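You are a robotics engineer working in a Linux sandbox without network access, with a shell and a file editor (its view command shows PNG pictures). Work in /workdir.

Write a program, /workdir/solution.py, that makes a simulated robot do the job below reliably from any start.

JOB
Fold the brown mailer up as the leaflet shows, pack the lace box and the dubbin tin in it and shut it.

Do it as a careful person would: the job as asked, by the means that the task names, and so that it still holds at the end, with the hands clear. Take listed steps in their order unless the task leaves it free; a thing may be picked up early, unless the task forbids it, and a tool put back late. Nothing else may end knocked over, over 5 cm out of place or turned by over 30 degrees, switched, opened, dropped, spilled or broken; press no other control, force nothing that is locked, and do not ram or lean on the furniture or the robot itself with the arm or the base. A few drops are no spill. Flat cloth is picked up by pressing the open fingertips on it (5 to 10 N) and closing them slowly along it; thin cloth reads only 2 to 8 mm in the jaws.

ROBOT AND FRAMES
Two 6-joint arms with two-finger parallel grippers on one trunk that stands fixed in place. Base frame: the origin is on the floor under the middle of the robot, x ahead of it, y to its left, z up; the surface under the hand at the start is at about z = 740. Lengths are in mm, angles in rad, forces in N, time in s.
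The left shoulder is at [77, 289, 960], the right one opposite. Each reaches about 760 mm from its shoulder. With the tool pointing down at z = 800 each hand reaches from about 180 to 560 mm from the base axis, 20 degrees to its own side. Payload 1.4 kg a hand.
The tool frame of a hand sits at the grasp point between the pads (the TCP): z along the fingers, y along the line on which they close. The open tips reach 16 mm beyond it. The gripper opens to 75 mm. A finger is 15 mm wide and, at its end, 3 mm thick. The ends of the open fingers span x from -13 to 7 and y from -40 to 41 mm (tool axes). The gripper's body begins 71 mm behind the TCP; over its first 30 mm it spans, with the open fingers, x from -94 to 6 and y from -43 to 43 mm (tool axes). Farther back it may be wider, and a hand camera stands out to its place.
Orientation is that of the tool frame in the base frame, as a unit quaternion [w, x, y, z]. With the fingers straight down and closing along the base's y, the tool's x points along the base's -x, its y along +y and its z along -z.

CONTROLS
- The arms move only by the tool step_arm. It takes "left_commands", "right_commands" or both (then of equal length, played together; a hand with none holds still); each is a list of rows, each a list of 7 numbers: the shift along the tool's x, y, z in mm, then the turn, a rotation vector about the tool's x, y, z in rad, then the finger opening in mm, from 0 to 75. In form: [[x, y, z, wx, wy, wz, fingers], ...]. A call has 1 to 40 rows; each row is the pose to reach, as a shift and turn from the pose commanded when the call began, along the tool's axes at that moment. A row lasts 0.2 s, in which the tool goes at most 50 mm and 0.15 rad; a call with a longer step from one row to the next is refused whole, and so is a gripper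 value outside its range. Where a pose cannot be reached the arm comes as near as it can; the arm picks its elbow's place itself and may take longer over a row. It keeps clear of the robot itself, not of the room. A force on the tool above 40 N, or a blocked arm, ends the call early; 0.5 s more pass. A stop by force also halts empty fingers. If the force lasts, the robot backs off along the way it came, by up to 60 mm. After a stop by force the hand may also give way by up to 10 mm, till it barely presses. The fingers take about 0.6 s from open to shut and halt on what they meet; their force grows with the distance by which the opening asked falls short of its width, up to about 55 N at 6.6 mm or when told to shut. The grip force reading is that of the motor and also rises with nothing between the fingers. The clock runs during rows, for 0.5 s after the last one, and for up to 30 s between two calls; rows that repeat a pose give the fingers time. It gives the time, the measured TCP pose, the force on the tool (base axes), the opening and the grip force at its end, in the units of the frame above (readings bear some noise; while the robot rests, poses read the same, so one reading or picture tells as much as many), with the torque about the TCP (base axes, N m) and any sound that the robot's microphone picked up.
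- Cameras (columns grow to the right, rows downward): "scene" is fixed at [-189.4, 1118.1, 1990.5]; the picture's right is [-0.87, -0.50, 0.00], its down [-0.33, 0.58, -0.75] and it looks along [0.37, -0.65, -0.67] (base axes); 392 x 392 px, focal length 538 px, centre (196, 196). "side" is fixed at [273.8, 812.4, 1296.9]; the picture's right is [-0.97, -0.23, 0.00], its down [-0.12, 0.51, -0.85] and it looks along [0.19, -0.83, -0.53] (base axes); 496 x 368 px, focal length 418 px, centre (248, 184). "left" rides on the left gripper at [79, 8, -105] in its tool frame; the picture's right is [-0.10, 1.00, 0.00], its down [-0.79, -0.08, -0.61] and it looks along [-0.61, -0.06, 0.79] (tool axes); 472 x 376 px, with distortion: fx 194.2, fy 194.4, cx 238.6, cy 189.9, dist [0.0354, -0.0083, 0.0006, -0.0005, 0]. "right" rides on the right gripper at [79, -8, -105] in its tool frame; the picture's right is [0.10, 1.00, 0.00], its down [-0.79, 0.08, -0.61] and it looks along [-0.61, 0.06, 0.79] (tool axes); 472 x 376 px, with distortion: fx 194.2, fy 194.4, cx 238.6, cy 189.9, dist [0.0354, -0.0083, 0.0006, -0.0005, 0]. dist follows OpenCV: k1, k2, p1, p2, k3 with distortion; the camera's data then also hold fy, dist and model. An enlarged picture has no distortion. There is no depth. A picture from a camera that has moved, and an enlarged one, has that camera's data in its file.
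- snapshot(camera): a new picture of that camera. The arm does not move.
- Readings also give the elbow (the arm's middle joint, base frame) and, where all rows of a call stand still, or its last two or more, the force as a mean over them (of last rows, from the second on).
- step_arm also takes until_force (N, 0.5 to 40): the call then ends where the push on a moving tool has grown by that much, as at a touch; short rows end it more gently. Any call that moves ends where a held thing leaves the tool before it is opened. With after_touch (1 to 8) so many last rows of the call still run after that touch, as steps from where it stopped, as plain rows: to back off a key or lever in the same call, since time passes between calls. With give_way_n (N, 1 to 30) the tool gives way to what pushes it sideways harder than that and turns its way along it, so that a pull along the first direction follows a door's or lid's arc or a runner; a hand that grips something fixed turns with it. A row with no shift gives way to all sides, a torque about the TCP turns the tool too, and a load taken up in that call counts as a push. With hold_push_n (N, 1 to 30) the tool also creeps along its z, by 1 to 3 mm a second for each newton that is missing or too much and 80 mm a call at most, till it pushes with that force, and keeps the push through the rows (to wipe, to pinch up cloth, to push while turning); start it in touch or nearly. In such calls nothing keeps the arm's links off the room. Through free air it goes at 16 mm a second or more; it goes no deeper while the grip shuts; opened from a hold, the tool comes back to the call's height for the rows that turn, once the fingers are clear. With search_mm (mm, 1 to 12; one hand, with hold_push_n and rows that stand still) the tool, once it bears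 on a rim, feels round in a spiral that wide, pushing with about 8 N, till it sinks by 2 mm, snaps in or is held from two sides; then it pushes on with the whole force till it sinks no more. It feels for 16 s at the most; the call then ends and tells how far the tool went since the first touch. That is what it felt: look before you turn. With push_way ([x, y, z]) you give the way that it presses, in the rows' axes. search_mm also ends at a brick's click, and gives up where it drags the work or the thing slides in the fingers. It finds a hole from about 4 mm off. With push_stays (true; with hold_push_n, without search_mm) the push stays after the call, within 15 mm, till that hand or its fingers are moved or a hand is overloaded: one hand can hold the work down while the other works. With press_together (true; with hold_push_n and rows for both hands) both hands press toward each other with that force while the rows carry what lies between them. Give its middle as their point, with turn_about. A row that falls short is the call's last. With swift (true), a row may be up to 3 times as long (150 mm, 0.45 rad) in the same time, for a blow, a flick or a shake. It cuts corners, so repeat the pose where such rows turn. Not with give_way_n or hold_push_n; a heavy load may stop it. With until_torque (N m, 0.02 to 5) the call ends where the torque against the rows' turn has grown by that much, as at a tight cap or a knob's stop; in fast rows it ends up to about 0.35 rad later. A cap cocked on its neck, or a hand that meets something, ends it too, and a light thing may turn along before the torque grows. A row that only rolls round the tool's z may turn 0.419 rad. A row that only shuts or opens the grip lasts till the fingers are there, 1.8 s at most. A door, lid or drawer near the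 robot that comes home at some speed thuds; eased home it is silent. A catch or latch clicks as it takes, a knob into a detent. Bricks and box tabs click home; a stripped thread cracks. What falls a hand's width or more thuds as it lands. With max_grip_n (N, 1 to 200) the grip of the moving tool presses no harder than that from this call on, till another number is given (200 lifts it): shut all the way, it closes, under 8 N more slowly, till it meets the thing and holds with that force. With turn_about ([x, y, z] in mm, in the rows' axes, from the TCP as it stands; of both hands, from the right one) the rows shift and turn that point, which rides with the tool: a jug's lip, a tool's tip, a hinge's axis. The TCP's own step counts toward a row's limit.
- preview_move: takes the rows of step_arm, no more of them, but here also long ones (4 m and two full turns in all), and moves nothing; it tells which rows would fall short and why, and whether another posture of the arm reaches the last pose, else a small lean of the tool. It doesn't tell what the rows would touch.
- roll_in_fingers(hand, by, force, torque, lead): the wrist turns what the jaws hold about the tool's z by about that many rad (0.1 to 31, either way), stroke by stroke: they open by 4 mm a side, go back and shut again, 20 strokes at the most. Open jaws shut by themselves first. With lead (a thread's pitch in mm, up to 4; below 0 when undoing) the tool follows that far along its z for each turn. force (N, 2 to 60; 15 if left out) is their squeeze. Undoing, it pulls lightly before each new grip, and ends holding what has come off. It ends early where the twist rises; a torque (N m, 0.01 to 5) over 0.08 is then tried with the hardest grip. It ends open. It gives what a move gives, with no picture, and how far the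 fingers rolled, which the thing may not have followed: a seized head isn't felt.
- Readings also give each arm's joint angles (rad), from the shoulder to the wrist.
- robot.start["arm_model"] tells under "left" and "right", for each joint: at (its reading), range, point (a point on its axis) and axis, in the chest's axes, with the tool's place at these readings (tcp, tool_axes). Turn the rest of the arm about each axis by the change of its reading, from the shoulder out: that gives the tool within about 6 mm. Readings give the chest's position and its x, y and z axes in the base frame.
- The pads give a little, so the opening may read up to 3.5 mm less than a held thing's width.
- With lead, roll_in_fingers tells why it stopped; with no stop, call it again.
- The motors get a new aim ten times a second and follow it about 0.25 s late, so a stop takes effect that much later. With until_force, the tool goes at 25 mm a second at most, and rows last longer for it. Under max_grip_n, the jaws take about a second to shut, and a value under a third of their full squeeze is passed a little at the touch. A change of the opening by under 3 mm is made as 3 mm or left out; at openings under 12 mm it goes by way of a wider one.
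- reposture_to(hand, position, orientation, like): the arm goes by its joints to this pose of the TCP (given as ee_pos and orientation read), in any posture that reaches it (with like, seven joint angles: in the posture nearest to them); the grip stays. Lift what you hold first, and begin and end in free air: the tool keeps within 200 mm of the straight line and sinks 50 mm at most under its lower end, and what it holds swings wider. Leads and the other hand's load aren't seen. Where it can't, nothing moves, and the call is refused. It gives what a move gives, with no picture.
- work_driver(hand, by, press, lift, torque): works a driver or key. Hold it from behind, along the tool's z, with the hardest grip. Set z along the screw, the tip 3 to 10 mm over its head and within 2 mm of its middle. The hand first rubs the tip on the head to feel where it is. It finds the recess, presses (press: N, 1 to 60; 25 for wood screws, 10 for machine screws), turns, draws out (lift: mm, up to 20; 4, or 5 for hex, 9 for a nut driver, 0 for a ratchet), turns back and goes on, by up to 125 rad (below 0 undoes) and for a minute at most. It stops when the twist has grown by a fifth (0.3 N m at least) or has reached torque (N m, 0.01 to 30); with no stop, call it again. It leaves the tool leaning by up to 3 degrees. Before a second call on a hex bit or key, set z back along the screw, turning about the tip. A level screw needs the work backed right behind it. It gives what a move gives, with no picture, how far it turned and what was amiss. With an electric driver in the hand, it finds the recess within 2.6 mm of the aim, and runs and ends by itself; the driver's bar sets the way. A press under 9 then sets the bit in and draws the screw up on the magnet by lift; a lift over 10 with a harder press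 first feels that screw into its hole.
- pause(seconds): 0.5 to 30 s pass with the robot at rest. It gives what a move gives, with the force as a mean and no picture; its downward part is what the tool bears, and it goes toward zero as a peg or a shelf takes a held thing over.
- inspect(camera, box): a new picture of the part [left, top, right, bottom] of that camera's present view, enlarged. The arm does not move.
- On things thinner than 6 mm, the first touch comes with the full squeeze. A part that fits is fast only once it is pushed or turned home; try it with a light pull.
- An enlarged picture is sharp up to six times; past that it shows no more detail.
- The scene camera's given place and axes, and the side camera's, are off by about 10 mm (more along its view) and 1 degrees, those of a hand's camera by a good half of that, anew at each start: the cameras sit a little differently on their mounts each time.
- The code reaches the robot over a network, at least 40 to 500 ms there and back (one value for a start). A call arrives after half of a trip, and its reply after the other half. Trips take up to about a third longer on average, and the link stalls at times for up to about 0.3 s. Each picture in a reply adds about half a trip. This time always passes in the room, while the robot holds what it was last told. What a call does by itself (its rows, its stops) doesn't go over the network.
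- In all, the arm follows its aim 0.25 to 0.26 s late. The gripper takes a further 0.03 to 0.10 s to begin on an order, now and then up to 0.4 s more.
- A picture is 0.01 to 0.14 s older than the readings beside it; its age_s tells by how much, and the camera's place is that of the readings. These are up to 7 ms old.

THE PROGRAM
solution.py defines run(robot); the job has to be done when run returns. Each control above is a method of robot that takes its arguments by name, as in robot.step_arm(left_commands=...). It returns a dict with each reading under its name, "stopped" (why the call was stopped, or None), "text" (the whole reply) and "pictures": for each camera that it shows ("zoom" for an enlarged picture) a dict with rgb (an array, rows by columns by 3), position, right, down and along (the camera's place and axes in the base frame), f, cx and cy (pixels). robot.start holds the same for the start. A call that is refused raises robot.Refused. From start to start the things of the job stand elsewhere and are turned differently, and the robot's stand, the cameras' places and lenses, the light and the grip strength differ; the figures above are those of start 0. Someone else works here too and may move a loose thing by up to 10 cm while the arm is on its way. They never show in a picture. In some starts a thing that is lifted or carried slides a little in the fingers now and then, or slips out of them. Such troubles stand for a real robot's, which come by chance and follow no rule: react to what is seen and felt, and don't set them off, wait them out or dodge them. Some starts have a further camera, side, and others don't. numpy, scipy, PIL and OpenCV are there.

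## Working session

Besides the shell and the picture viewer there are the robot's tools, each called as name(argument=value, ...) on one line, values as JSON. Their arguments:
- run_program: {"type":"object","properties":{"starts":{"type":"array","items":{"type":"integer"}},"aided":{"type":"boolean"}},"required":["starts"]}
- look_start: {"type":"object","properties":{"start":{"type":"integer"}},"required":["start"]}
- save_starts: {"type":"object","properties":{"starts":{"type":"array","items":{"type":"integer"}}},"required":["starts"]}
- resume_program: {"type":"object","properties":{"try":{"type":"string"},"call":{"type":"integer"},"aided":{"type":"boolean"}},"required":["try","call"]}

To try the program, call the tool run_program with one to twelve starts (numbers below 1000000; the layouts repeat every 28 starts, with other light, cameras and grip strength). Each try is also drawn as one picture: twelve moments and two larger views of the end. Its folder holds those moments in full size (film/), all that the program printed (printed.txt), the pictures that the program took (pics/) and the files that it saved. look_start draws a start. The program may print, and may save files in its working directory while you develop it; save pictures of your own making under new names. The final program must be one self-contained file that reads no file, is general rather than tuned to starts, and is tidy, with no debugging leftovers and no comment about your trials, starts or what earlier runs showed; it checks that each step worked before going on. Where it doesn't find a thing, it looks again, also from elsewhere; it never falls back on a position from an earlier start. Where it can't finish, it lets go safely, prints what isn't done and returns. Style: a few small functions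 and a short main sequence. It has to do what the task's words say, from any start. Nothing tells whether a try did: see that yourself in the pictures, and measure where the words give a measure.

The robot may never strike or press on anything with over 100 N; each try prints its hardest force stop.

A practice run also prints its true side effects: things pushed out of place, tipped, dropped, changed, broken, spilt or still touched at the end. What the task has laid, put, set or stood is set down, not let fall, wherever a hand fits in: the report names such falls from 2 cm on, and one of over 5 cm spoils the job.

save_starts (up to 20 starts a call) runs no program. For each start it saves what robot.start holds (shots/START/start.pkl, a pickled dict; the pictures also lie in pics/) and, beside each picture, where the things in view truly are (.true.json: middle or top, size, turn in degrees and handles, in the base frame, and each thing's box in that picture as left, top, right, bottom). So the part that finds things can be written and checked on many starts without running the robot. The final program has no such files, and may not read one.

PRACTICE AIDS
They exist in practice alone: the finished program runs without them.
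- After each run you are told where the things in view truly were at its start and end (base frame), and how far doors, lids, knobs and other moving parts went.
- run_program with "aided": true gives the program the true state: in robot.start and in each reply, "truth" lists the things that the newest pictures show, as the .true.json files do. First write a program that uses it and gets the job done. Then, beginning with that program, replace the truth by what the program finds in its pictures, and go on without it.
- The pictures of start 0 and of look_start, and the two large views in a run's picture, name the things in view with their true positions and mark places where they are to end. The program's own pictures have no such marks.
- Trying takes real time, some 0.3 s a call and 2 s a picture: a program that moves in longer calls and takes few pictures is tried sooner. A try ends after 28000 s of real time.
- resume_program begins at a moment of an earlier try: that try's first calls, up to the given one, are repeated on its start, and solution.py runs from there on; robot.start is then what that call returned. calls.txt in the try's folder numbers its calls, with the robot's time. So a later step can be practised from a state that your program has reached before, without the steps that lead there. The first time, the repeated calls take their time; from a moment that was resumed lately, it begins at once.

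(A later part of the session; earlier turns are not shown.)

run_program(starts=[112,113,114,115,116,117,118,120,121,123,129,157], aided=true)

```text
start 112: the program ran to its end; ended at 172 s after 72 calls; force stops 0; side effects: none; picture: runs/083_start112/film.png
truly, at the start (base frame, mm): brown mailer middle [411.0, -49.0, 741.0], turned -98.0 degrees; lace box middle [647.0, -268.0, 748.0], turned -96.0 degrees; brown mailer inside top [415.0, -50.0, 743.0], turned -98.0 degrees; dubbin tin middle [428.0, 370.0, 749.0], turned 167.0 degrees; brown mailer left front ear middle [340.0, 84.0, 741.0], turned to -0.0 degrees (shut 90.0, open 0.0); brown mailer left wall top middle [435.0, 114.0, 741.0], turned to 0.0 degrees (shut 90.0, open 0.0); brown mailer left outer wall middle [430.0, 80.0, 741.0], turned to -0.0 degrees (shut 90.0, open 0.0); brown mailer left inner wall middle [440.0, 148.0, 741.0], turned to 0.0 degrees (shut 90.0, open 0.0); brown mailer front wall middle [322.0, -36.0, 741.0], turned to 0.0 degrees (shut 90.0, open 0.0); brown mailer left back ear middle [517.0, 58.0, 741.0], turned to 0.0 degrees (shut 90.0, open 0.0); brown mailer back wall middle [501.0, -62.0, 741.0], turned to -0.0 degrees (shut 90.0, open 0.0); brown mailer right front ear middle [305.0, -156.0, 741.0], turned to -0.0 degrees (shut 90.0, open 0.0); brown mailer left lid wing middle [605.0, 34.0, 741.0], turned to 0.0 degrees (shut 90.0, open 0.0); brown mailer right inner wall middle [382.0, -246.0, 741.0], turned to 0.0 degrees (shut 90.0, open 0.0); brown mailer right outer wall middle [392.0, -178.0, 741.0], turned to -0.0 degrees (shut 90.0, open 0.0); brown mailer right wall top middle [387.0, -212.0, 741.0], turned to 0.0 degrees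 (shut 90.0, open 0.0)
truly, at the end (base frame, mm): brown mailer middle [411.0, -49.0, 741.0], turned -98.0 degrees; lace box middle [553.0, -348.0, 748.0], turned -101.0 degrees; brown mailer inside top [415.0, -50.0, 743.0], turned -98.0 degrees; dubbin tin middle [428.0, 370.0, 749.0], turned 167.0 degrees; brown mailer right inner wall middle [382.0, -246.0, 741.0], turned to 0.0 degrees (shut 90.0, open 0.0); brown mailer right wall top middle [387.0, -212.0, 741.0], turned to 0.0 degrees (shut 90.0, open 0.0); brown mailer right outer wall middle [392.0, -178.0, 741.0], turned to -0.0 degrees (shut 90.0, open 0.0); brown mailer right front ear middle [305.0, -156.0, 741.0], turned to -0.0 degrees (shut 90.0, open 0.0); brown mailer right back ear middle [482.0, -182.0, 741.0], turned to 0.0 degrees (shut 90.0, open 0.0); brown mailer left inner wall middle [440.0, 148.0, 741.0], turned to 0.0 degrees (shut 90.0, open 0.0); brown mailer left wall top middle [435.0, 114.0, 741.0], turned to 0.0 degrees (shut 90.0, open 0.0); brown mailer left front ear middle [340.0, 84.0, 741.0], turned to -0.0 degrees (shut 90.0, open 0.0); brown mailer right lid wing middle [573.0, -184.0, 741.0], turned to 0.0 degrees (shut 90.0, open 0.0); brown mailer left outer wall middle [430.0, 80.0, 741.0], turned to -0.0 degrees (shut 90.0, open 0.0); brown mailer front wall middle [322.0, -36.0, 741.0], turned to 0.0 degrees (shut 90.0, open 0.0); brown mailer back wall middle [501.0, -62.0, 741.0], turned to -0.0 degrees (shut 90.0, open 0.0)
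truly, parts that move: brown mailer left front ear turns from 90 (shut) to 0 (open) degrees: -0 at the start, -0 to -0 on the way, -0 at the end; brown mailer left wall top turns from 90 (shut) to 0 (open) degrees: 0 at the start, 0 to 0 on the way, 0 at the end; brown mailer left outer wall turns from 90 (shut) to 0 (open) degrees: -0 at the start, -0 to -0 on the way, -0 at the end; brown mailer left inner wall turns from 90 (shut) to 0 (open) degrees: 0 at the start, 0 to 0 on the way, 0 at the end; brown mailer front wall turns from 90 (shut) to 0 (open) degrees: 0 at the start, 0 to 0 on the way, 0 at the end; brown mailer left back ear turns from 90 (shut) to 0 (open) degrees: 0 at the start, 0 to 0 on the way, 0 at the end; brown mailer back wall turns from 90 (shut) to 0 (open) degrees: -0 at the start, -0 to -0 on the way, -0 at the end; brown mailer right front ear turns from 90 (shut) to 0 (open) degrees: -0 at the start, -0 to -0 on the way, -0 at the end
  File "solution.py", line 22, in tries
<run_path>.Failed: the lace box could not be picked up

start 113: the program ran to its end; ended at 1158 s after 626 calls; force stops 0; side effects: none; picture: runs/083_start113/film.png
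truly, at the start (base frame, mm): brown mailer middle [370.0, 117.0, 741.0], turned -55.0 degrees; lace box middle [363.0, -328.0, 748.0], turned -73.0 degrees; brown mailer inside top [373.0, 120.0, 743.0], turned -55.0 degrees; dubbin tin middle [442.0, 392.0, 749.0], turned 23.0 degrees; brown mailer left outer wall middle [294.0, 223.0, 741.0], turned to -0.0 degrees (shut 90.0, open 0.0); brown mailer right front ear middle [367.0, -33.0, 741.0], turned to -0.0 degrees (shut 90.0, open 0.0); brown mailer left back ear middle [372.0, 268.0, 741.0], turned to 0.0 degrees (shut 90.0, open 0.0); brown mailer left wall top middle [274.0, 252.0, 741.0], turned to 0.0 degrees (shut 90.0, open 0.0); brown mailer left inner wall middle [254.0, 280.0, 741.0], turned to 0.0 degrees (shut 90.0, open 0.0); brown mailer left front ear middle [227.0, 165.0, 741.0], turned to -0.0 degrees (shut 90.0, open 0.0); brown mailer back wall middle [444.0, 170.0, 741.0], turned to -0.0 degrees (shut 90.0, open 0.0); brown mailer front wall middle [296.0, 65.0, 741.0], turned to 0.0 degrees (shut 90.0, open 0.0); brown mailer right outer wall middle [445.0, 11.0, 741.0], turned to -0.0 degrees (shut 90.0, open 0.0); brown mailer left lid wing middle [453.0, 312.0, 741.0], turned to 0.0 degrees (shut 90.0, open 0.0); brown mailer right wall top middle [465.0, -17.0, 741.0], turned to 0.0 degrees (shut 90.0, open 0.0); brown mailer right inner wall middle [485.0, -45.0, 741.0], turned to 0.0 degrees (shut 90.0, open 0.0)
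truly, at the end (base frame, mm): brown mailer middle [371.0, -3.0, 741.0], turned -89.0 degrees; lace box middle [375.0, -24.0, 751.0], turned 91.0 degrees; brown mailer inside top [375.0, -3.0, 743.0], turned -89.0 degrees; dubbin tin middle [372.0, 52.0, 752.0], turned -98.0 degrees; brown mailer left wall top middle [369.0, 92.0, 804.0], turned to 94.2 degrees (shut 90.0, open 0.0); brown mailer right wall top middle [374.0, -99.0, 804.0], turned to 94.4 degrees (shut 90.0, open 0.0); brown mailer left outer wall middle [369.0, 95.0, 773.0], turned to 89.6 degrees (shut 90.0, open 0.0); brown mailer left front ear middle [336.0, 91.0, 772.0], turned to 89.5 degrees (shut 90.0, open 0.0); brown mailer right outer wall middle [374.0, -102.0, 773.0], turned to 89.6 degrees (shut 90.0, open 0.0); brown mailer right front ear middle [341.0, -99.0, 772.0], turned to 89.5 degrees (shut 90.0, open 0.0); brown mailer left lid wing middle [370.0, 84.0, 779.0], turned to 89.3 degrees (shut 90.0, open 0.0); brown mailer left inner wall middle [369.0, 88.0, 773.0], turned to 85.2 degrees (shut 90.0, open 0.0); brown mailer right inner wall middle [374.0, -95.0, 773.0], turned to 84.9 degrees (shut 90.0, open 0.0); brown mailer right lid wing middle [374.0, -89.0, 779.0], turned to 94.0 degrees (shut 90.0, open 0.0); brown mailer left back ear middle [401.0, 92.0, 771.0], turned to 89.5 degrees (shut 90.0, open 0.0); brown mailer right back ear middle [406.0, -98.0, 771.0], turned to 89.5 degrees (shut 90.0, open 0.0)
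truly, parts that move: brown mailer left outer wall turns from 90 (shut) to 0 (open) degrees: -0 at the start, -0 to 90.4 on the way, 89.6 at the end; brown mailer right front ear turns from 90 (shut) to 0 (open) degrees: -0 at the start, -71.6 to 151.7 on the way, 89.5 at the end; brown mailer left back ear turns from 90 (shut) to 0 (open) degrees: 0 at the start, -65 to 149.4 on the way, 89.5 at the end; brown mailer left wall top turns from 90 (shut) to 0 (open) degrees: 0 at the start, -1.2 to 98.9 on the way, 94.2 at the end; brown mailer left inner wall turns from 90 (shut) to 0 (open) degrees: 0 at the start, -0.1 to 109.6 on the way, 85.2 at the end; brown mailer left front ear turns from 90 (shut) to 0 (open) degrees: -0 at the start, -71.6 to 150.8 on the way, 89.5 at the end; brown mailer back wall turns from 90 (shut) to 0 (open) degrees: -0 at the start, -0 to 157 on the way, 91.2 at the end; brown mailer front wall turns from 90 (shut) to 0 (open) degrees: 0 at the start, 0 to 159 on the way, 89.2 at the end
off #622 [-19.9 -59.9 146.8] F [0.6 0.1 0.6] g70 M[371.0, -3.0, 741.0],-89.0,t0 bw=91 fw=89 l=91 lbe=90 lfe=90 liw=85 llw=89 low=90 lwt=94 rlw=94 rwt=
  survey [378.4  -8.2] -90.0 [('lid', 88), ('tuck', 87)] 0.04 #626 M[371.0, -3.0, 741.0],-89.0,t0 lbe=90 lfe=90 liw=85 llw=89 low=90 lwt=94 rbe=90 rfe
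END 626 1157 lac[375.0, -24.0, 751.0],91.0,t0 inM[21.1  3.6  8. ] dub[372.0, 52.0, 752.0],-98.0,t0 inM[-55.   2.   9.]

start 114: the program ran to its end; ended at 1065 s after 617 calls; force stops 0; side effects: none; picture: runs/083_start114/film.png
truly, at the start (base frame, mm): brown mailer middle [452.0, 69.0, 741.0], turned -95.0 degrees; lace box middle [356.0, -232.0, 748.0], turned -14.0 degrees; brown mailer inside top [456.0, 69.0, 743.0], turned -95.0 degrees; dubbin tin middle [345.0, 272.0, 749.0], turned -42.0 degrees; brown mailer right front ear middle [353.0, -44.0, 741.0], turned to -0.0 degrees (shut 90.0, open 0.0); brown mailer right wall top middle [438.0, -95.0, 741.0], turned to 0.0 degrees (shut 90.0, open 0.0); brown mailer right outer wall middle [441.0, -60.0, 741.0], turned to -0.0 degrees (shut 90.0, open 0.0); brown mailer right inner wall middle [435.0, -129.0, 741.0], turned to 0.0 degrees (shut 90.0, open 0.0); brown mailer front wall middle [362.0, 77.0, 741.0], turned to 0.0 degrees (shut 90.0, open 0.0); brown mailer right back ear middle [531.0, -59.0, 741.0], turned to 0.0 degrees (shut 90.0, open 0.0); brown mailer left front ear middle [374.0, 198.0, 741.0], turned to -0.0 degrees (shut 90.0, open 0.0); brown mailer back wall middle [543.0, 62.0, 741.0], turned to -0.0 degrees (shut 90.0, open 0.0); brown mailer left inner wall middle [469.0, 268.0, 741.0], turned to 0.0 degrees (shut 90.0, open 0.0); brown mailer left outer wall middle [463.0, 199.0, 741.0], turned to -0.0 degrees (shut 90.0, open 0.0); brown mailer left wall top middle [466.0, 234.0, 741.0], turned to 0.0 degrees (shut 90.0, open 0.0); brown mailer right lid wing middle [622.0, -56.0, 741.0], turned to 0.0 degrees (shut 90.0, open 0.0)
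truly, at the end (base frame, mm): brown mailer middle [381.0, 0.0, 741.0], turned -91.0 degrees; lace box middle [383.0, -23.0, 751.0], turned 89.0 degrees; brown mailer inside top [385.0, 0.0, 743.0], turned -91.0 degrees; dubbin tin middle [382.0, 53.0, 752.0], turned -163.0 degrees; brown mailer left wall top middle [382.0, 95.0, 804.0], turned to 94.2 degrees (shut 90.0, open 0.0); brown mailer right wall top middle [380.0, -95.0, 804.0], turned to 94.4 degrees (shut 90.0, open 0.0); brown mailer left front ear middle [349.0, 95.0, 772.0], turned to 89.5 degrees (shut 90.0, open 0.0); brown mailer left outer wall middle [382.0, 98.0, 773.0], turned to 89.6 degrees (shut 90.0, open 0.0); brown mailer right outer wall middle [380.0, -99.0, 773.0], turned to 89.6 degrees (shut 90.0, open 0.0); brown mailer right front ear middle [347.0, -95.0, 772.0], turned to 89.5 degrees (shut 90.0, open 0.0); brown mailer left lid wing middle [383.0, 87.0, 779.0], turned to 89.8 degrees (shut 90.0, open 0.0); brown mailer left inner wall middle [382.0, 91.0, 773.0], turned to 85.1 degrees (shut 90.0, open 0.0); brown mailer right inner wall middle [380.0, -92.0, 773.0], turned to 85.0 degrees (shut 90.0, open 0.0); brown mailer right lid wing middle [381.0, -86.0, 779.0], turned to 93.0 degrees (shut 90.0, open 0.0); brown mailer left back ear middle [414.0, 95.0, 771.0], turned to 89.5 degrees (shut 90.0, open 0.0); brown mailer right back ear middle [413.0, -96.0, 771.0], turned to 89.5 degrees (shut 90.0, open 0.0)
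truly, parts that move: brown mailer right front ear turns from 90 (shut) to 0 (open) degrees: -0 at the start, -72.9 to 151 on the way, 89.5 at the end; brown mailer right wall top turns from 90 (shut) to 0 (open) degrees: 0 at the start, -0.1 to 98.1 on the way, 94.4 at the end; brown mailer right outer wall turns from 90 (shut) to 0 (open) degrees: -0 at the start, -0.1 to 90.4 on the way, 89.6 at the end; brown mailer right inner wall turns from 90 (shut) to 0 (open) degrees: 0 at the start, -0.3 to 109.4 on the way, 85 at the end; brown mailer front wall turns from 90 (shut) to 0 (open) degrees: 0 at the start, 0 to 159.4 on the way, 89.2 at the end; brown mailer right back ear turns from 90 (shut) to 0 (open) degrees: 0 at the start, -64.2 to 145.3 on the way, 89.5 at the end; brown mailer left front ear turns from 90 (shut) to 0 (open) degrees: -0 at the start, -72.9 to 154.8 on the way, 89.5 at the end; brown mailer back wall turns from 90 (shut) to 0 (open) degrees: -0 at the start, -0 to 156.9 on the way, 91.2 at the end
off #613 [-18.2 -58.7 146.5] F [ 0.4 -0.8 -0.2] g70 M[381.0, 0.0, 741.0],-91.0,t0 bw=91 fw=89 l=91 lbe=90 lfe=90 liw=85 llw=90 low=90 lwt=94 rlw=93 rw
  survey [374.2   2.9] -90.4 [('lid', 89), ('tuck', 86)] 0.04 #617 M[381.0, 0.0, 741.0],-91.0,t0 lbe=90 lfe=90 liw=85 llw=90 low=90 lwt=94 rbe=90 rfe=
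END 617 1064 lac[383.0, -23.0, 751.0],89.0,t0 inM[23.   2.4  8. ] dub[382.0, 53.0, 752.0],-163.0,t0 inM[-53.    0.1   9. ]

start 115: the program ran to its end; ended at 1058 s after 613 calls; force stops 1, the hardest at 40 N; side effects: none; picture: runs/083_start115/film.png
truly, at the start (base frame, mm): brown mailer middle [394.0, 240.0, 741.0], turned -163.0 degrees; lace box middle [410.0, -202.0, 748.0], turned -34.0 degrees; brown mailer inside top [395.0, 236.0, 743.0], turned -163.0 degrees; dubbin tin middle [405.0, 451.0, 749.0], turned 77.0 degrees; brown mailer front wall middle [368.0, 326.0, 741.0], turned to 0.0 degrees (shut 90.0, open 0.0); brown mailer right front ear middle [252.0, 291.0, 741.0], turned to -0.0 degrees (shut 90.0, open 0.0); brown mailer left front ear middle [485.0, 360.0, 741.0], turned to -0.0 degrees (shut 90.0, open 0.0); brown mailer right outer wall middle [269.0, 203.0, 741.0], turned to -0.0 degrees (shut 90.0, open 0.0); brown mailer right wall top middle [236.0, 193.0, 741.0], turned to 0.0 degrees (shut 90.0, open 0.0); brown mailer right inner wall middle [203.0, 183.0, 741.0], turned to 0.0 degrees (shut 90.0, open 0.0); brown mailer left outer wall middle [518.0, 277.0, 741.0], turned to -0.0 degrees (shut 90.0, open 0.0); brown mailer back wall middle [420.0, 153.0, 741.0], turned to -0.0 degrees (shut 90.0, open 0.0); brown mailer left wall top middle [552.0, 287.0, 741.0], turned to 0.0 degrees (shut 90.0, open 0.0); brown mailer right back ear middle [303.0, 120.0, 741.0], turned to 0.0 degrees (shut 90.0, open 0.0); brown mailer left inner wall middle [585.0, 297.0, 741.0], turned to 0.0 degrees (shut 90.0, open 0.0); brown mailer left back ear middle [535.0, 189.0, 741.0], turned to 0.0 degrees (shut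 90.0, open 0.0)
truly, at the end (base frame, mm): brown mailer middle [380.0, 2.0, 741.0], turned -90.0 degrees; lace box middle [382.0, -21.0, 751.0], turned 90.0 degrees; brown mailer inside top [384.0, 2.0, 743.0], turned -90.0 degrees; dubbin tin middle [382.0, 53.0, 752.0], turned -43.0 degrees; brown mailer left wall top middle [379.0, 97.0, 804.0], turned to 94.1 degrees (shut 90.0, open 0.0); brown mailer right wall top middle [380.0, -93.0, 804.0], turned to 94.4 degrees (shut 90.0, open 0.0); brown mailer left front ear middle [346.0, 97.0, 772.0], turned to 89.5 degrees (shut 90.0, open 0.0); brown mailer left outer wall middle [379.0, 101.0, 773.0], turned to 89.6 degrees (shut 90.0, open 0.0); brown mailer right outer wall middle [380.0, -96.0, 773.0], turned to 89.6 degrees (shut 90.0, open 0.0); brown mailer right front ear middle [347.0, -93.0, 772.0], turned to 89.5 degrees (shut 90.0, open 0.0); brown mailer left lid wing middle [380.0, 89.0, 779.0], turned to 90.5 degrees (shut 90.0, open 0.0); brown mailer left inner wall middle [379.0, 93.0, 773.0], turned to 85.2 degrees (shut 90.0, open 0.0); brown mailer right inner wall middle [380.0, -89.0, 773.0], turned to 85.0 degrees (shut 90.0, open 0.0); brown mailer right lid wing middle [381.0, -83.0, 779.0], turned to 94.0 degrees (shut 90.0, open 0.0); brown mailer right back ear middle [412.0, -93.0, 771.0], turned to 89.5 degrees (shut 90.0, open 0.0); brown mailer left back ear middle [411.0, 97.0, 771.0], turned to 89.5 degrees (shut 90.0, open 0.0)
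truly, parts that move: brown mailer front wall turns from 90 (shut) to 0 (open) degrees: 0 at the start, 0 to 158.2 on the way, 89.2 at the end; brown mailer right front ear turns from 90 (shut) to 0 (open) degrees: -0 at the start, -69.1 to 149.2 on the way, 89.5 at the end; brown mailer left front ear turns from 90 (shut) to 0 (open) degrees: -0 at the start, -69.1 to 152.7 on the way, 89.5 at the end; brown mailer right outer wall turns from 90 (shut) to 0 (open) degrees: -0 at the start, -0 to 90.4 on the way, 89.6 at the end; brown mailer right wall top turns from 90 (shut) to 0 (open) degrees: 0 at the start, 0 to 98.9 on the way, 94.4 at the end; brown mailer right inner wall turns from 90 (shut) to 0 (open) degrees: 0 at the start, -0.1 to 108.9 on the way, 85 at the end; brown mailer left outer wall turns from 90 (shut) to 0 (open) degrees: -0 at the start, -0 to 90.5 on the way, 89.6 at the end; brown mailer back wall turns from 90 (shut) to 0 (open) degrees: -0 at the start, -0 to 153.9 on the way, 91.2 at the end
off #609 [-18.  -59.8 145.9] F [ 0.1 -0.4  0.7] g70 M[380.0, 2.0, 741.0],-90.0,t0 bw=91 fw=89 l=91 lbe=90 lfe=90 liw=85 llw=90 low=90 lwt=94 rlw=94 rw
  survey [375.   -2.9] -90.2 [('lid', 88), ('tuck', 86)] 0.04 #613 M[380.0, 2.0, 741.0],-90.0,t0 lbe=90 lfe=90 liw=85 llw=90 low=90 lwt=94 rbe=90 rfe=
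END 613 1058 lac[382.0, -21.0, 751.0],90.0,t0 inM[23.  2.  8.] dub[382.0, 53.0, 752.0],-43.0,t0 inM[-51.   2.   9.]

start 116: the program ran to its end; ended at 1124 s after 628 calls; force stops 0; side effects: none; picture: runs/083_start116/film.png
truly, at the start (base frame, mm): brown mailer middle [352.0, 96.0, 741.0], turned -56.0 degrees; lace box middle [472.0, -184.0, 748.0], turned -105.0 degrees; brown mailer inside top [355.0, 98.0, 743.0], turned -56.0 degrees; dubbin tin middle [340.0, 409.0, 749.0], turned -47.0 degrees; brown mailer left back ear middle [359.0, 246.0, 741.0], turned to 0.0 degrees (shut 90.0, open 0.0); brown mailer left wall top middle [260.0, 233.0, 741.0], turned to 0.0 degrees (shut 90.0, open 0.0); brown mailer left inner wall middle [241.0, 261.0, 741.0], turned to 0.0 degrees (shut 90.0, open 0.0); brown mailer left outer wall middle [280.0, 204.0, 741.0], turned to -0.0 degrees (shut 90.0, open 0.0); brown mailer left lid wing middle [440.0, 288.0, 741.0], turned to 0.0 degrees (shut 90.0, open 0.0); brown mailer back wall middle [427.0, 147.0, 741.0], turned to -0.0 degrees (shut 90.0, open 0.0); brown mailer left front ear middle [211.0, 147.0, 741.0], turned to -0.0 degrees (shut 90.0, open 0.0); brown mailer lid middle [501.0, 196.0, 741.0], turned to -0.0 degrees (shut 90.0, open 0.0); brown mailer tuck flap middle [572.0, 244.0, 741.0], turned to -0.0 degrees (shut 90.0, open 0.0); brown mailer front wall middle [277.0, 46.0, 741.0], turned to 0.0 degrees (shut 90.0, open 0.0); brown mailer right back ear middle [494.0, 45.0, 741.0], turned to 0.0 degrees (shut 90.0, open 0.0); brown mailer right lid wing middle [563.0, 105.0, 741.0], turned to 0.0 degrees (shut 90.0, open 0.0)
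truly, at the end (base frame, mm): brown mailer middle [373.0, -4.0, 741.0], turned -88.0 degrees; lace box middle [376.0, -29.0, 751.0], turned -89.0 degrees; brown mailer inside top [377.0, -4.0, 743.0], turned -88.0 degrees; dubbin tin middle [374.0, 45.0, 752.0], turned 163.0 degrees; brown mailer left wall top middle [370.0, 92.0, 804.0], turned to 94.1 degrees (shut 90.0, open 0.0); brown mailer right wall top middle [376.0, -99.0, 804.0], turned to 94.5 degrees (shut 90.0, open 0.0); brown mailer left front ear middle [337.0, 91.0, 772.0], turned to 89.5 degrees (shut 90.0, open 0.0); brown mailer left outer wall middle [370.0, 95.0, 773.0], turned to 89.6 degrees (shut 90.0, open 0.0); brown mailer right outer wall middle [376.0, -102.0, 773.0], turned to 89.6 degrees (shut 90.0, open 0.0); brown mailer right front ear middle [342.0, -100.0, 772.0], turned to 89.5 degrees (shut 90.0, open 0.0); brown mailer left lid wing middle [371.0, 83.0, 779.0], turned to 91.6 degrees (shut 90.0, open 0.0); brown mailer left inner wall middle [371.0, 88.0, 773.0], turned to 85.2 degrees (shut 90.0, open 0.0); brown mailer right inner wall middle [375.0, -95.0, 773.0], turned to 84.8 degrees (shut 90.0, open 0.0); brown mailer right lid wing middle [376.0, -89.0, 779.0], turned to 93.6 degrees (shut 90.0, open 0.0); brown mailer left back ear middle [403.0, 92.0, 771.0], turned to 89.5 degrees (shut 90.0, open 0.0); brown mailer right back ear middle [408.0, -98.0, 771.0], turned to 89.5 degrees (shut 90.0, open 0.0)
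truly, parts that move: brown mailer left back ear turns from 90 (shut) to 0 (open) degrees: 0 at the start, -64.2 to 147.9 on the way, 89.5 at the end; brown mailer left wall top turns from 90 (shut) to 0 (open) degrees: 0 at the start, -1 to 98.4 on the way, 94.1 at the end; brown mailer left inner wall turns from 90 (shut) to 0 (open) degrees: 0 at the start, -0.3 to 110.3 on the way, 85.2 at the end; brown mailer left outer wall turns from 90 (shut) to 0 (open) degrees: -0 at the start, -0 to 90.4 on the way, 89.6 at the end; brown mailer left lid wing turns from 90 (shut) to 0 (open) degrees: 0 at the start, -6 to 162.4 on the way, 91.6 at the end; brown mailer back wall turns from 90 (shut) to 0 (open) degrees: -0 at the start, -0 to 156.7 on the way, 91.2 at the end; brown mailer left front ear turns from 90 (shut) to 0 (open) degrees: -0 at the start, -67.6 to 151 on the way, 89.5 at the end; brown mailer lid turns from 90 (shut) to 0 (open) degrees: -0 at the start, -61.6 to 91.1 on the way, 91.1 at the end
off #624 [-16.4 -59.9 144.8] F [-0.3  0.9  1.8] g71 M[373.0, -4.0, 741.0],-88.0,t0 bw=91 fw=89 l=91 lbe=90 lfe=90 liw=85 llw=92 low=90 lwt=94 rlw=94 r
  survey [375.2  -6.7] -89.4 [('lid', 118), ('tuck', 58)] 0.05 #628 M[373.0, -4.0, 741.0],-88.0,t0 lbe=90 lfe=90 liw=85 llw=92 low=90 lwt=94 rbe=90 rf
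END 628 1124 lac[376.0, -29.0, 751.0],-89.0,t0 inM[25.1  2.1  8. ] dub[374.0, 45.0, 752.0],163.0,t0 inM[-48.9   2.7   9. ]

start 117: the program ran to its end; ended at 1276 s after 718 calls; force stops 0; side effects: none; picture: runs/083_start117/film.png
truly, at the start (base frame, mm): brown mailer middle [285.0, 86.0, 741.0], turned -88.0 degrees; lace box middle [510.0, -161.0, 748.0], turned -46.0 degrees; brown mailer inside top [289.0, 86.0, 743.0], turned -88.0 degrees; dubbin tin middle [515.0, 395.0, 749.0], turned 150.0 degrees; brown mailer right outer wall middle [288.0, -44.0, 741.0], turned to -0.0 degrees (shut 90.0, open 0.0); brown mailer right wall top middle [289.0, -79.0, 741.0], turned to 0.0 degrees (shut 90.0, open 0.0); brown mailer right inner wall middle [290.0, -113.0, 741.0], turned to 0.0 degrees (shut 90.0, open 0.0); brown mailer right front ear middle [199.0, -38.0, 741.0], turned to -0.0 degrees (shut 90.0, open 0.0); brown mailer right back ear middle [377.0, -33.0, 741.0], turned to 0.0 degrees (shut 90.0, open 0.0); brown mailer front wall middle [194.0, 83.0, 741.0], turned to 0.0 degrees (shut 90.0, open 0.0); brown mailer back wall middle [375.0, 88.0, 741.0], turned to -0.0 degrees (shut 90.0, open 0.0); brown mailer left outer wall middle [281.0, 216.0, 741.0], turned to -0.0 degrees (shut 90.0, open 0.0); brown mailer left wall top middle [280.0, 250.0, 741.0], turned to 0.0 degrees (shut 90.0, open 0.0); brown mailer right lid wing middle [468.0, -20.0, 741.0], turned to 0.0 degrees (shut 90.0, open 0.0); brown mailer left back ear middle [371.0, 209.0, 741.0], turned to 0.0 degrees (shut 90.0, open 0.0); brown mailer left inner wall middle [279.0, 285.0, 741.0], turned to 0.0 degrees (shut 90.0, open 0.0)
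truly, at the end (base frame, mm): brown mailer middle [392.0, -14.0, 741.0], turned -89.0 degrees; lace box middle [393.0, -39.0, 751.0], turned 91.0 degrees; brown mailer inside top [396.0, -14.0, 743.0], turned -89.0 degrees; dubbin tin middle [393.0, 36.0, 752.0], turned 13.0 degrees; brown mailer left wall top middle [391.0, 81.0, 804.0], turned to 94.3 degrees (shut 90.0, open 0.0); brown mailer right wall top middle [394.0, -110.0, 804.0], turned to 94.5 degrees (shut 90.0, open 0.0); brown mailer left front ear middle [357.0, 80.0, 772.0], turned to 89.5 degrees (shut 90.0, open 0.0); brown mailer left outer wall middle [391.0, 84.0, 773.0], turned to 89.6 degrees (shut 90.0, open 0.0); brown mailer right front ear middle [361.0, -110.0, 772.0], turned to 89.5 degrees (shut 90.0, open 0.0); brown mailer right outer wall middle [394.0, -113.0, 773.0], turned to 89.6 degrees (shut 90.0, open 0.0); brown mailer left lid wing middle [391.0, 72.0, 779.0], turned to 91.7 degrees (shut 90.0, open 0.0); brown mailer left inner wall middle [391.0, 77.0, 773.0], turned to 85.0 degrees (shut 90.0, open 0.0); brown mailer right lid wing middle [394.0, -100.0, 779.0], turned to 92.7 degrees (shut 90.0, open 0.0); brown mailer right inner wall middle [394.0, -106.0, 773.0], turned to 84.8 degrees (shut 90.0, open 0.0); brown mailer left back ear middle [423.0, 81.0, 771.0], turned to 89.5 degrees (shut 90.0, open 0.0); brown mailer right back ear middle [426.0, -109.0, 771.0], turned to 89.5 degrees (shut 90.0, open 0.0)
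truly, parts that move: brown mailer right outer wall turns from 90 (shut) to 0 (open) degrees: -0 at the start, -0 to 90.6 on the way, 89.6 at the end; brown mailer right wall top turns from 90 (shut) to 0 (open) degrees: 0 at the start, -1.4 to 98.5 on the way, 94.5 at the end; brown mailer right inner wall turns from 90 (shut) to 0 (open) degrees: 0 at the start, -0.2 to 106.6 on the way, 84.8 at the end; brown mailer right front ear turns from 90 (shut) to 0 (open) degrees: -0 at the start, -71.3 to 150.5 on the way, 89.5 at the end; brown mailer right back ear turns from 90 (shut) to 0 (open) degrees: 0 at the start, -42.8 to 144.3 on the way, 89.5 at the end; brown mailer front wall turns from 90 (shut) to 0 (open) degrees: 0 at the start, 0 to 158.9 on the way, 89.2 at the end; brown mailer back wall turns from 90 (shut) to 0 (open) degrees: -0 at the start, -0 to 150.6 on the way, 91.2 at the end; brown mailer left outer wall turns from 90 (shut) to 0 (open) degrees: -0 at the start, -0 to 90.4 on the way, 89.6 at the end
off #712 [-15.9 -62.  144.4] F [-0.6 -0.4  1.3] g70 M[392.0, -14.0, 741.0],-89.0,t0 bw=91 fw=89 l=91 lbe=90 lfe=90 liw=85 llw=92 low=90 lwt=94 rlw=93 
  survey [373.3 -15.7] -89.0 [('lid', 88), ('tuck', 87)] 0.03 #718 M[392.0, -14.0, 741.0],-89.0,t0 lbe=90 lfe=90 liw=85 llw=92 low=90 lwt=94 rbe=90 rf
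END 718 1275 lac[393.0, -39.0, 751.0],91.0,t0 inM[25.   0.6  8. ] dub[393.0, 36.0, 752.0],13.0,t0 inM[-50.    1.9   9. ]

start 118: the program ran to its end; ended at 1095 s after 603 calls; force stops 0; side effects: none; picture: runs/083_start118/film.png
truly, at the start (base frame, mm): brown mailer middle [428.0, 200.0, 741.0], turned -63.0 degrees; lace box middle [443.0, -226.0, 748.0], turned -121.0 degrees; brown mailer inside top [431.0, 202.0, 743.0], turned -63.0 degrees; dubbin tin middle [463.0, 590.0, 749.0], turned 93.0 degrees; brown mailer left inner wall middle [336.0, 377.0, 741.0], turned to -0.0 degrees (shut 90.0, open 0.0); brown mailer left wall top middle [352.0, 346.0, 741.0], turned to -0.0 degrees (shut 90.0, open 0.0); brown mailer left outer wall middle [368.0, 316.0, 741.0], turned to -0.0 degrees (shut 90.0, open 0.0); brown mailer left front ear middle [293.0, 267.0, 741.0], turned to -0.0 degrees (shut 90.0, open 0.0); brown mailer left back ear middle [451.0, 349.0, 741.0], turned to 0.0 degrees (shut 90.0, open 0.0)
truly, at the end (base frame, mm): brown mailer middle [372.0, -17.0, 741.0], turned -88.0 degrees; lace box middle [376.0, -41.0, 751.0], turned -88.0 degrees; brown mailer inside top [376.0, -17.0, 743.0], turned -88.0 degrees; dubbin tin middle [373.0, 33.0, 752.0], turned 65.0 degrees; brown mailer left wall top middle [369.0, 78.0, 804.0], turned to 94.0 degrees (shut 90.0, open 0.0); brown mailer right wall top middle [375.0, -113.0, 804.0], turned to 94.3 degrees (shut 90.0, open 0.0); brown mailer left outer wall middle [369.0, 81.0, 773.0], turned to 89.6 degrees (shut 90.0, open 0.0); brown mailer left front ear middle [336.0, 77.0, 772.0], turned to 89.5 degrees (shut 90.0, open 0.0); brown mailer right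 front ear middle [341.0, -114.0, 772.0], turned to 89.5 degrees (shut 90.0, open 0.0); brown mailer right outer wall middle [375.0, -116.0, 773.0], turned to 89.6 degrees (shut 90.0, open 0.0); brown mailer left inner wall middle [369.0, 74.0, 773.0], turned to 85.3 degrees (shut 90.0, open 0.0); brown mailer left lid wing middle [370.0, 68.0, 779.0], turned to 93.0 degrees (shut 90.0, open 0.0); brown mailer right inner wall middle [374.0, -109.0, 773.0], turned to 85.1 degrees (shut 90.0, open 0.0); brown mailer right lid wing middle [375.0, -103.0, 779.0], turned to 93.6 degrees (shut 90.0, open 0.0); brown mailer left back ear middle [401.0, 79.0, 771.0], turned to 89.5 degrees (shut 90.0, open 0.0); brown mailer right back ear middle [407.0, -112.0, 771.0], turned to 89.5 degrees (shut 90.0, open 0.0)
truly, parts that move: brown mailer left inner wall turns from 90 (shut) to 0 (open) degrees: -0 at the start, -0.3 to 110.4 on the way, 85.3 at the end; brown mailer left wall top turns from 90 (shut) to 0 (open) degrees: -0 at the start, -0.7 to 99.3 on the way, 94 at the end; brown mailer left outer wall turns from 90 (shut) to 0 (open) degrees: -0 at the start, -0 to 90.4 on the way, 89.6 at the end; brown mailer left front ear turns from 90 (shut) to 0 (open) degrees: -0 at the start, -69.8 to 153.5 on the way, 89.5 at the end; brown mailer left back ear turns from 90 (shut) to 0 (open) degrees: 0 at the start, -68.6 to 147.4 on the way, 89.5 at the end; brown mailer front wall turns from 90 (shut) to 0 (open) degrees: 0 at the start, 0 to 158.4 on the way, 89.2 at the end; brown mailer back wall turns from 90 (shut) to 0 (open) degrees: -0 at the start, -0 to 158.1 on the way, 91.2 at the end; brown mailer right front ear turns from 90 (shut) to 0 (open) degrees: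 -0 at the start, -69.8 to 152 on the way, 89.5 at the end
off #597 [-16.4 -62.3 143.7] F [-0.8  0.   1.2] g70 M[372.0, -19.0, 741.0],-89.0,t0 bw=91 fw=89 l=91 lbe=90 lfe=90 liw=85 llw=93 low=90 lwt=95 rlw=94 
  survey [377.9 -13.1] -87.3 [('lid', 109), ('tuck', 68)] 0.04 #603 M[372.0, -17.0, 741.0],-88.0,t0 lbe=90 lfe=90 liw=85 llw=93 low=90 lwt=94 rbe=90 r
END 603 1095 lac[376.0, -41.0, 751.0],-88.0,t0 inM[24.1  3.2  8. ] dub[373.0, 33.0, 752.0],65.0,t0 inM[-49.9   2.7   9. ]

start 120: the program ran to its end; ended at 1699 s after 798 calls; force stops 0; side effects: none; picture: runs/083_start120/film.png
truly, at the start (base frame, mm): brown mailer middle [374.0, 101.0, 741.0], turned 8.0 degrees; lace box middle [238.0, -239.0, 748.0], turned -26.0 degrees; brown mailer inside top [374.0, 105.0, 743.0], turned 8.0 degrees; dubbin tin middle [268.0, 479.0, 749.0], turned -75.0 degrees; brown mailer tuck flap middle [337.0, 363.0, 741.0], turned to -0.0 degrees (shut 90.0, open 0.0); brown mailer lid middle [349.0, 279.0, 741.0], turned to -0.0 degrees (shut 90.0, open 0.0); brown mailer left lid wing middle [240.0, 264.0, 741.0], turned to 0.0 degrees (shut 90.0, open 0.0); brown mailer left front ear middle [267.0, -5.0, 741.0], turned to -0.0 degrees (shut 90.0, open 0.0); brown mailer right lid wing middle [458.0, 295.0, 741.0], turned to 0.0 degrees (shut 90.0, open 0.0); brown mailer back wall middle [362.0, 191.0, 741.0], turned to -0.0 degrees (shut 90.0, open 0.0); brown mailer front wall middle [387.0, 12.0, 741.0], turned to 0.0 degrees (shut 90.0, open 0.0); brown mailer left back ear middle [242.0, 172.0, 741.0], turned to 0.0 degrees (shut 90.0, open 0.0); brown mailer left outer wall middle [246.0, 83.0, 741.0], turned to -0.0 degrees (shut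 90.0, open 0.0); brown mailer left wall top middle [211.0, 78.0, 741.0], turned to -0.0 degrees (shut 90.0, open 0.0); brown mailer right back ear middle [482.0, 206.0, 741.0], turned to 0.0 degrees (shut 90.0, open 0.0); brown mailer left inner wall middle [177.0, 73.0, 741.0], turned to -0.0 degrees (shut 90.0, open 0.0)
truly, at the end (base frame, mm): brown mailer middle [388.0, -16.0, 741.0], turned -89.0 degrees; lace box middle [383.0, -46.0, 751.0], turned 90.0 degrees; brown mailer inside top [392.0, -15.0, 743.0], turned -89.0 degrees; dubbin tin middle [389.0, 36.0, 752.0], turned 136.0 degrees; brown mailer left wall top middle [387.0, 80.0, 804.0], turned to 94.8 degrees (shut 90.0, open 0.0); brown mailer right wall top middle [389.0, -111.0, 804.0], turned to 94.3 degrees (shut 90.0, open 0.0); brown mailer left front ear middle [353.0, 79.0, 772.0], turned to 89.5 degrees (shut 90.0, open 0.0); brown mailer left outer wall middle [387.0, 83.0, 773.0], turned to 89.6 degrees (shut 90.0, open 0.0); brown mailer right outer wall middle [389.0, -114.0, 773.0], turned to 89.6 degrees (shut 90.0, open 0.0); brown mailer right front ear middle [356.0, -111.0, 772.0], turned to 89.5 degrees (shut 90.0, open 0.0); brown mailer left inner wall middle [387.0, 76.0, 773.0], turned to 84.9 degrees (shut 90.0, open 0.0); brown mailer left lid wing middle [387.0, 70.0, 779.0], turned to 93.7 degrees (shut 90.0, open 0.0); brown mailer right inner wall middle [389.0, -107.0, 773.0], turned to 85.0 degrees (shut 90.0, open 0.0); brown mailer right lid wing middle [389.0, -101.0, 779.0], turned to 93.4 degrees (shut 90.0, open 0.0); brown mailer left back ear middle [419.0, 80.0, 771.0], turned to 89.5 degrees (shut 90.0, open 0.0); brown mailer right back ear middle [421.0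, -110.0, 771.0], turned to 89.5 degrees (shut 90.0, open 0.0)
truly, parts that move: brown mailer tuck flap turns from 90 (shut) to 0 (open) degrees: -0 at the start, -0 to 128.5 on the way, 88.5 at the end; brown mailer lid turns from 90 (shut) to 0 (open) degrees: -0 at the start, -65.5 to 91.1 on the way, 91.1 at the end; brown mailer left lid wing turns from 90 (shut) to 0 (open) degrees: 0 at the start, -3.6 to 161.2 on the way, 93.7 at the end; brown mailer left front ear turns from 90 (shut) to 0 (open) degrees: -0 at the start, -63 to 152.4 on the way, 89.5 at the end; brown mailer right lid wing turns from 90 (shut) to 0 (open) degrees: 0 at the start, -2.3 to 160.2 on the way, 93.4 at the end; brown mailer back wall turns from 90 (shut) to 0 (open) degrees: -0 at the start, -0.1 to 156.1 on the way, 91.2 at the end; brown mailer front wall turns from 90 (shut) to 0 (open) degrees: 0 at the start, 0 to 156.3 on the way, 89.2 at the end; brown mailer left back ear turns from 90 (shut) to 0 (open) degrees: 0 at the start, -62.2 to 149.1 on the way, 89.5 at the end
off #792 [-18.7 -61.9 145.2] F [0.5 0.3 0.8] g70 M[388.0, -16.0, 741.0],-89.0,t0 bw=91 fw=89 l=91 lbe=90 lfe=90 liw=85 llw=94 low=90 lwt=95 rlw=93 rwt
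  survey [374.3 -15.3] -88.7 [('lid', 89), ('tuck', 86)] 0.04 #798 M[388.0, -16.0, 741.0],-89.0,t0 lbe=90 lfe=90 liw=85 llw=94 low=90 lwt=95 rbe=90 rf
END 798 1697 lac[383.0, -46.0, 751.0],90.0,t0 inM[29.9 -5.5  8. ] dub[389.0, 36.0, 752.0],136.0,t0 inM[-52.    1.9   9. ]

start 121: the program ran to its end; ended at 1090 s after 653 calls; force stops 0; side effects: none; picture: runs/083_start121/film.png
truly, at the start (base frame, mm): brown mailer middle [474.0, 91.0, 741.0], turned -168.0 degrees; lace box middle [351.0, -239.0, 748.0], turned 70.0 degrees; brown mailer inside top [474.0, 88.0, 743.0], turned -168.0 degrees; dubbin tin middle [528.0, 380.0, 749.0], turned 169.0 degrees; brown mailer right inner wall middle [279.0, 51.0, 741.0], turned to 0.0 degrees (shut 90.0, open 0.0); brown mailer right back ear middle [373.0, -20.0, 741.0], turned to 0.0 degrees (shut 90.0, open 0.0); brown mailer right wall top middle [312.0, 58.0, 741.0], turned to 0.0 degrees (shut 90.0, open 0.0); brown mailer right outer wall middle [346.0, 65.0, 741.0], turned to -0.0 degrees (shut 90.0, open 0.0); brown mailer right lid wing middle [402.0, -107.0, 741.0], turned to 0.0 degrees (shut 90.0, open 0.0); brown mailer right front ear middle [337.0, 154.0, 741.0], turned to -0.0 degrees (shut 90.0, open 0.0); brown mailer back wall middle [492.0, 3.0, 741.0], turned to -0.0 degrees (shut 90.0, open 0.0); brown mailer lid middle [510.0, -84.0, 741.0], turned to -0.0 degrees (shut 90.0, open 0.0); brown mailer tuck flap middle [527.0, -168.0, 741.0], turned to -0.0 degrees (shut 90.0, open 0.0); brown mailer front wall middle [455.0, 180.0, 741.0], turned to 0.0 degrees (shut 90.0, open 0.0); brown mailer left lid wing middle [618.0, -63.0, 741.0], turned to 0.0 degrees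 (shut 90.0, open 0.0); brown mailer left back ear middle [610.0, 29.0, 741.0], turned to 0.0 degrees (shut 90.0, open 0.0)
truly, at the end (base frame, mm): brown mailer middle [385.0, 6.0, 741.0], turned -89.0 degrees; lace box middle [380.0, -19.0, 751.0], turned 89.0 degrees; brown mailer inside top [389.0, 6.0, 743.0], turned -89.0 degrees; dubbin tin middle [386.0, 56.0, 752.0], turned -40.0 degrees; brown mailer left wall top middle [383.0, 101.0, 804.0], turned to 94.3 degrees (shut 90.0, open 0.0); brown mailer right wall top middle [387.0, -89.0, 804.0], turned to 94.4 degrees (shut 90.0, open 0.0); brown mailer left front ear middle [350.0, 100.0, 772.0], turned to 89.5 degrees (shut 90.0, open 0.0); brown mailer left outer wall middle [383.0, 104.0, 773.0], turned to 89.6 degrees (shut 90.0, open 0.0); brown mailer right outer wall middle [387.0, -93.0, 773.0], turned to 89.6 degrees (shut 90.0, open 0.0); brown mailer right front ear middle [354.0, -90.0, 772.0], turned to 89.5 degrees (shut 90.0, open 0.0); brown mailer left inner wall middle [383.0, 97.0, 773.0], turned to 85.1 degrees (shut 90.0, open 0.0); brown mailer left lid wing middle [384.0, 91.0, 779.0], turned to 94.0 degrees (shut 90.0, open 0.0); brown mailer right lid wing middle [387.0, -80.0, 779.0], turned to 92.5 degrees (shut 90.0, open 0.0); brown mailer right inner wall middle [387.0, -85.0, 773.0], turned to 85.0 degrees (shut 90.0, open 0.0); brown mailer left back ear middle [415.0, 102.0, 771.0], turned to 89.5 degrees (shut 90.0, open 0.0); brown mailer right back ear middle [419.0, -89.0, 771.0], turned to 89.5 degrees (shut 90.0, open 0.0)
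truly, parts that move: brown mailer right inner wall turns from 90 (shut) to 0 (open) degrees: 0 at the start, -0.1 to 108.6 on the way, 85 at the end; brown mailer right back ear turns from 90 (shut) to 0 (open) degrees: 0 at the start, -69.1 to 149.2 on the way, 89.5 at the end; brown mailer right wall top turns from 90 (shut) to 0 (open) degrees: 0 at the start, -1.6 to 99.5 on the way, 94.4 at the end; brown mailer right outer wall turns from 90 (shut) to 0 (open) degrees: -0 at the start, -0 to 90.4 on the way, 89.6 at the end; brown mailer right lid wing turns from 90 (shut) to 0 (open) degrees: 0 at the start, -1.4 to 159.8 on the way, 92.5 at the end; brown mailer right front ear turns from 90 (shut) to 0 (open) degrees: -0 at the start, -69.8 to 149.8 on the way, 89.5 at the end; brown mailer back wall turns from 90 (shut) to 0 (open) degrees: -0 at the start, -0 to 158.2 on the way, 91.2 at the end; brown mailer lid turns from 90 (shut) to 0 (open) degrees: -0 at the start, -61.7 to 91.1 on the way, 91.1 at the end
off #649 [-17.6 -59.9 144.8] F [ 0.6 -0.   1.2] g70 M[385.0, 6.0, 741.0],-89.0,t0 bw=91 fw=89 l=91 lbe=90 lfe=90 liw=85 llw=94 low=90 lwt=94 rlw=92 rw
  survey [375.5   0.7] -89.6 [('lid', 89), ('tuck', 86)] 0.04 #653 M[385.0, 6.0, 741.0],-89.0,t0 lbe=90 lfe=90 liw=85 llw=94 low=90 lwt=94 rbe=90 rfe=
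END 653 1090 lac[380.0, -19.0, 751.0],89.0,t0 inM[24.9 -5.4  8. ] dub[386.0, 56.0, 752.0],-40.0,t0 inM[-50.    1.9   9. ]

start 123: the program ran to its end; ended at 1157 s after 628 calls; force stops 0; side effects: none; picture: runs/083_start123/film.png
truly, at the start (base frame, mm): brown mailer middle [480.0, 35.0, 741.0], turned -123.0 degrees; lace box middle [475.0, -301.0, 748.0], turned -83.0 degrees; brown mailer inside top [484.0, 32.0, 743.0], turned -123.0 degrees; dubbin tin middle [478.0, 407.0, 749.0], turned 147.0 degrees; brown mailer right front ear middle [340.0, -19.0, 741.0], turned to -0.0 degrees (shut 90.0, open 0.0); brown mailer right wall top middle [391.0, -104.0, 741.0], turned to 0.0 degrees (shut 90.0, open 0.0); brown mailer right inner wall middle [372.0, -133.0, 741.0], turned to 0.0 degrees (shut 90.0, open 0.0); brown mailer right outer wall middle [410.0, -75.0, 741.0], turned to -0.0 degrees (shut 90.0, open 0.0); brown mailer right back ear middle [489.0, -116.0, 741.0], turned to 0.0 degrees (shut 90.0, open 0.0); brown mailer front wall middle [404.0, 83.0, 741.0], turned to 0.0 degrees (shut 90.0, open 0.0); brown mailer back wall middle [556.0, -15.0, 741.0], turned to -0.0 degrees (shut 90.0, open 0.0); brown mailer right lid wing middle [572.0, -156.0, 741.0], turned to 0.0 degrees (shut 90.0, open 0.0); brown mailer left front ear middle [471.0, 185.0, 741.0], turned to -0.0 degrees (shut 90.0, open 0.0); brown mailer lid middle [631.0, -63.0, 741.0], turned to -0.0 degrees (shut 90.0, open 0.0); brown mailer left outer wall middle [551.0, 144.0, 741.0], turned to -0.0 degrees (shut 90.0, open 0.0); brown mailer left back ear middle [621.0, 88.0, 741.0], turned to 0.0 degrees (shut 90.0, open 0.0)
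truly, at the end (base frame, mm): brown mailer middle [387.0, -8.0, 741.0], turned -92.0 degrees; lace box middle [390.0, -31.0, 751.0], turned 88.0 degrees; dubbin tin middle [390.0, 44.0, 752.0], turned 27.0 degrees; brown mailer right wall top middle [383.0, -103.0, 804.0], turned to 94.3 degrees (shut 90.0, open 0.0); brown mailer left wall top middle [390.0, 87.0, 804.0], turned to 94.1 degrees (shut 90.0, open 0.0); brown mailer right outer wall middle [383.0, -107.0, 773.0], turned to 89.6 degrees (shut 90.0, open 0.0); brown mailer left front ear middle [357.0, 88.0, 772.0], turned to 89.5 degrees (shut 90.0, open 0.0); brown mailer left outer wall middle [391.0, 90.0, 773.0], turned to 89.6 degrees (shut 90.0, open 0.0); brown mailer right inner wall middle [383.0, -99.0, 773.0], turned to 85.0 degrees (shut 90.0, open 0.0); brown mailer right lid wing middle [384.0, -94.0, 779.0], turned to 93.7 degrees (shut 90.0, open 0.0); brown mailer left lid wing middle [391.0, 79.0, 779.0], turned to 89.1 degrees (shut 90.0, open 0.0); brown mailer left inner wall middle [390.0, 83.0, 773.0], turned to 85.2 degrees (shut 90.0, open 0.0); brown mailer left back ear middle [423.0, 86.0, 771.0], turned to 89.5 degrees (shut 90.0, open 0.0); brown mailer lid middle [387.0, -8.0, 802.0], turned to 91.1 degrees (shut 90.0, open 0.0); brown mailer front wall middle [327.0, -6.0, 773.0], turned to 89.2 degrees (shut 90.0, open 0.0); brown mailer tuck flap middle [330.0, -6.0, 772.0], turned to 88.5 degrees (shut 90.0, open 0.0)
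truly, parts that move: brown mailer right front ear turns from 90 (shut) to 0 (open) degrees: -0 at the start, -66.2 to 150.1 on the way, 89.5 at the end; brown mailer right wall top turns from 90 (shut) to 0 (open) degrees: 0 at the start, -0.5 to 98.7 on the way, 94.3 at the end; brown mailer right inner wall turns from 90 (shut) to 0 (open) degrees: 0 at the start, -0.2 to 110.9 on the way, 85 at the end; brown mailer right outer wall turns from 90 (shut) to 0 (open) degrees: -0 at the start, -0 to 90.4 on the way, 89.6 at the end; brown mailer right back ear turns from 90 (shut) to 0 (open) degrees: 0 at the start, -52.5 to 145.7 on the way, 89.5 at the end; brown mailer front wall turns from 90 (shut) to 0 (open) degrees: 0 at the start, 0 to 157.3 on the way, 89.2 at the end; brown mailer back wall turns from 90 (shut) to 0 (open) degrees: -0 at the start, -0 to 153.2 on the way, 91.2 at the end; brown mailer right lid wing turns from 90 (shut) to 0 (open) degrees: 0 at the start, -0.5 to 161.3 on the way, 93.7 at the end
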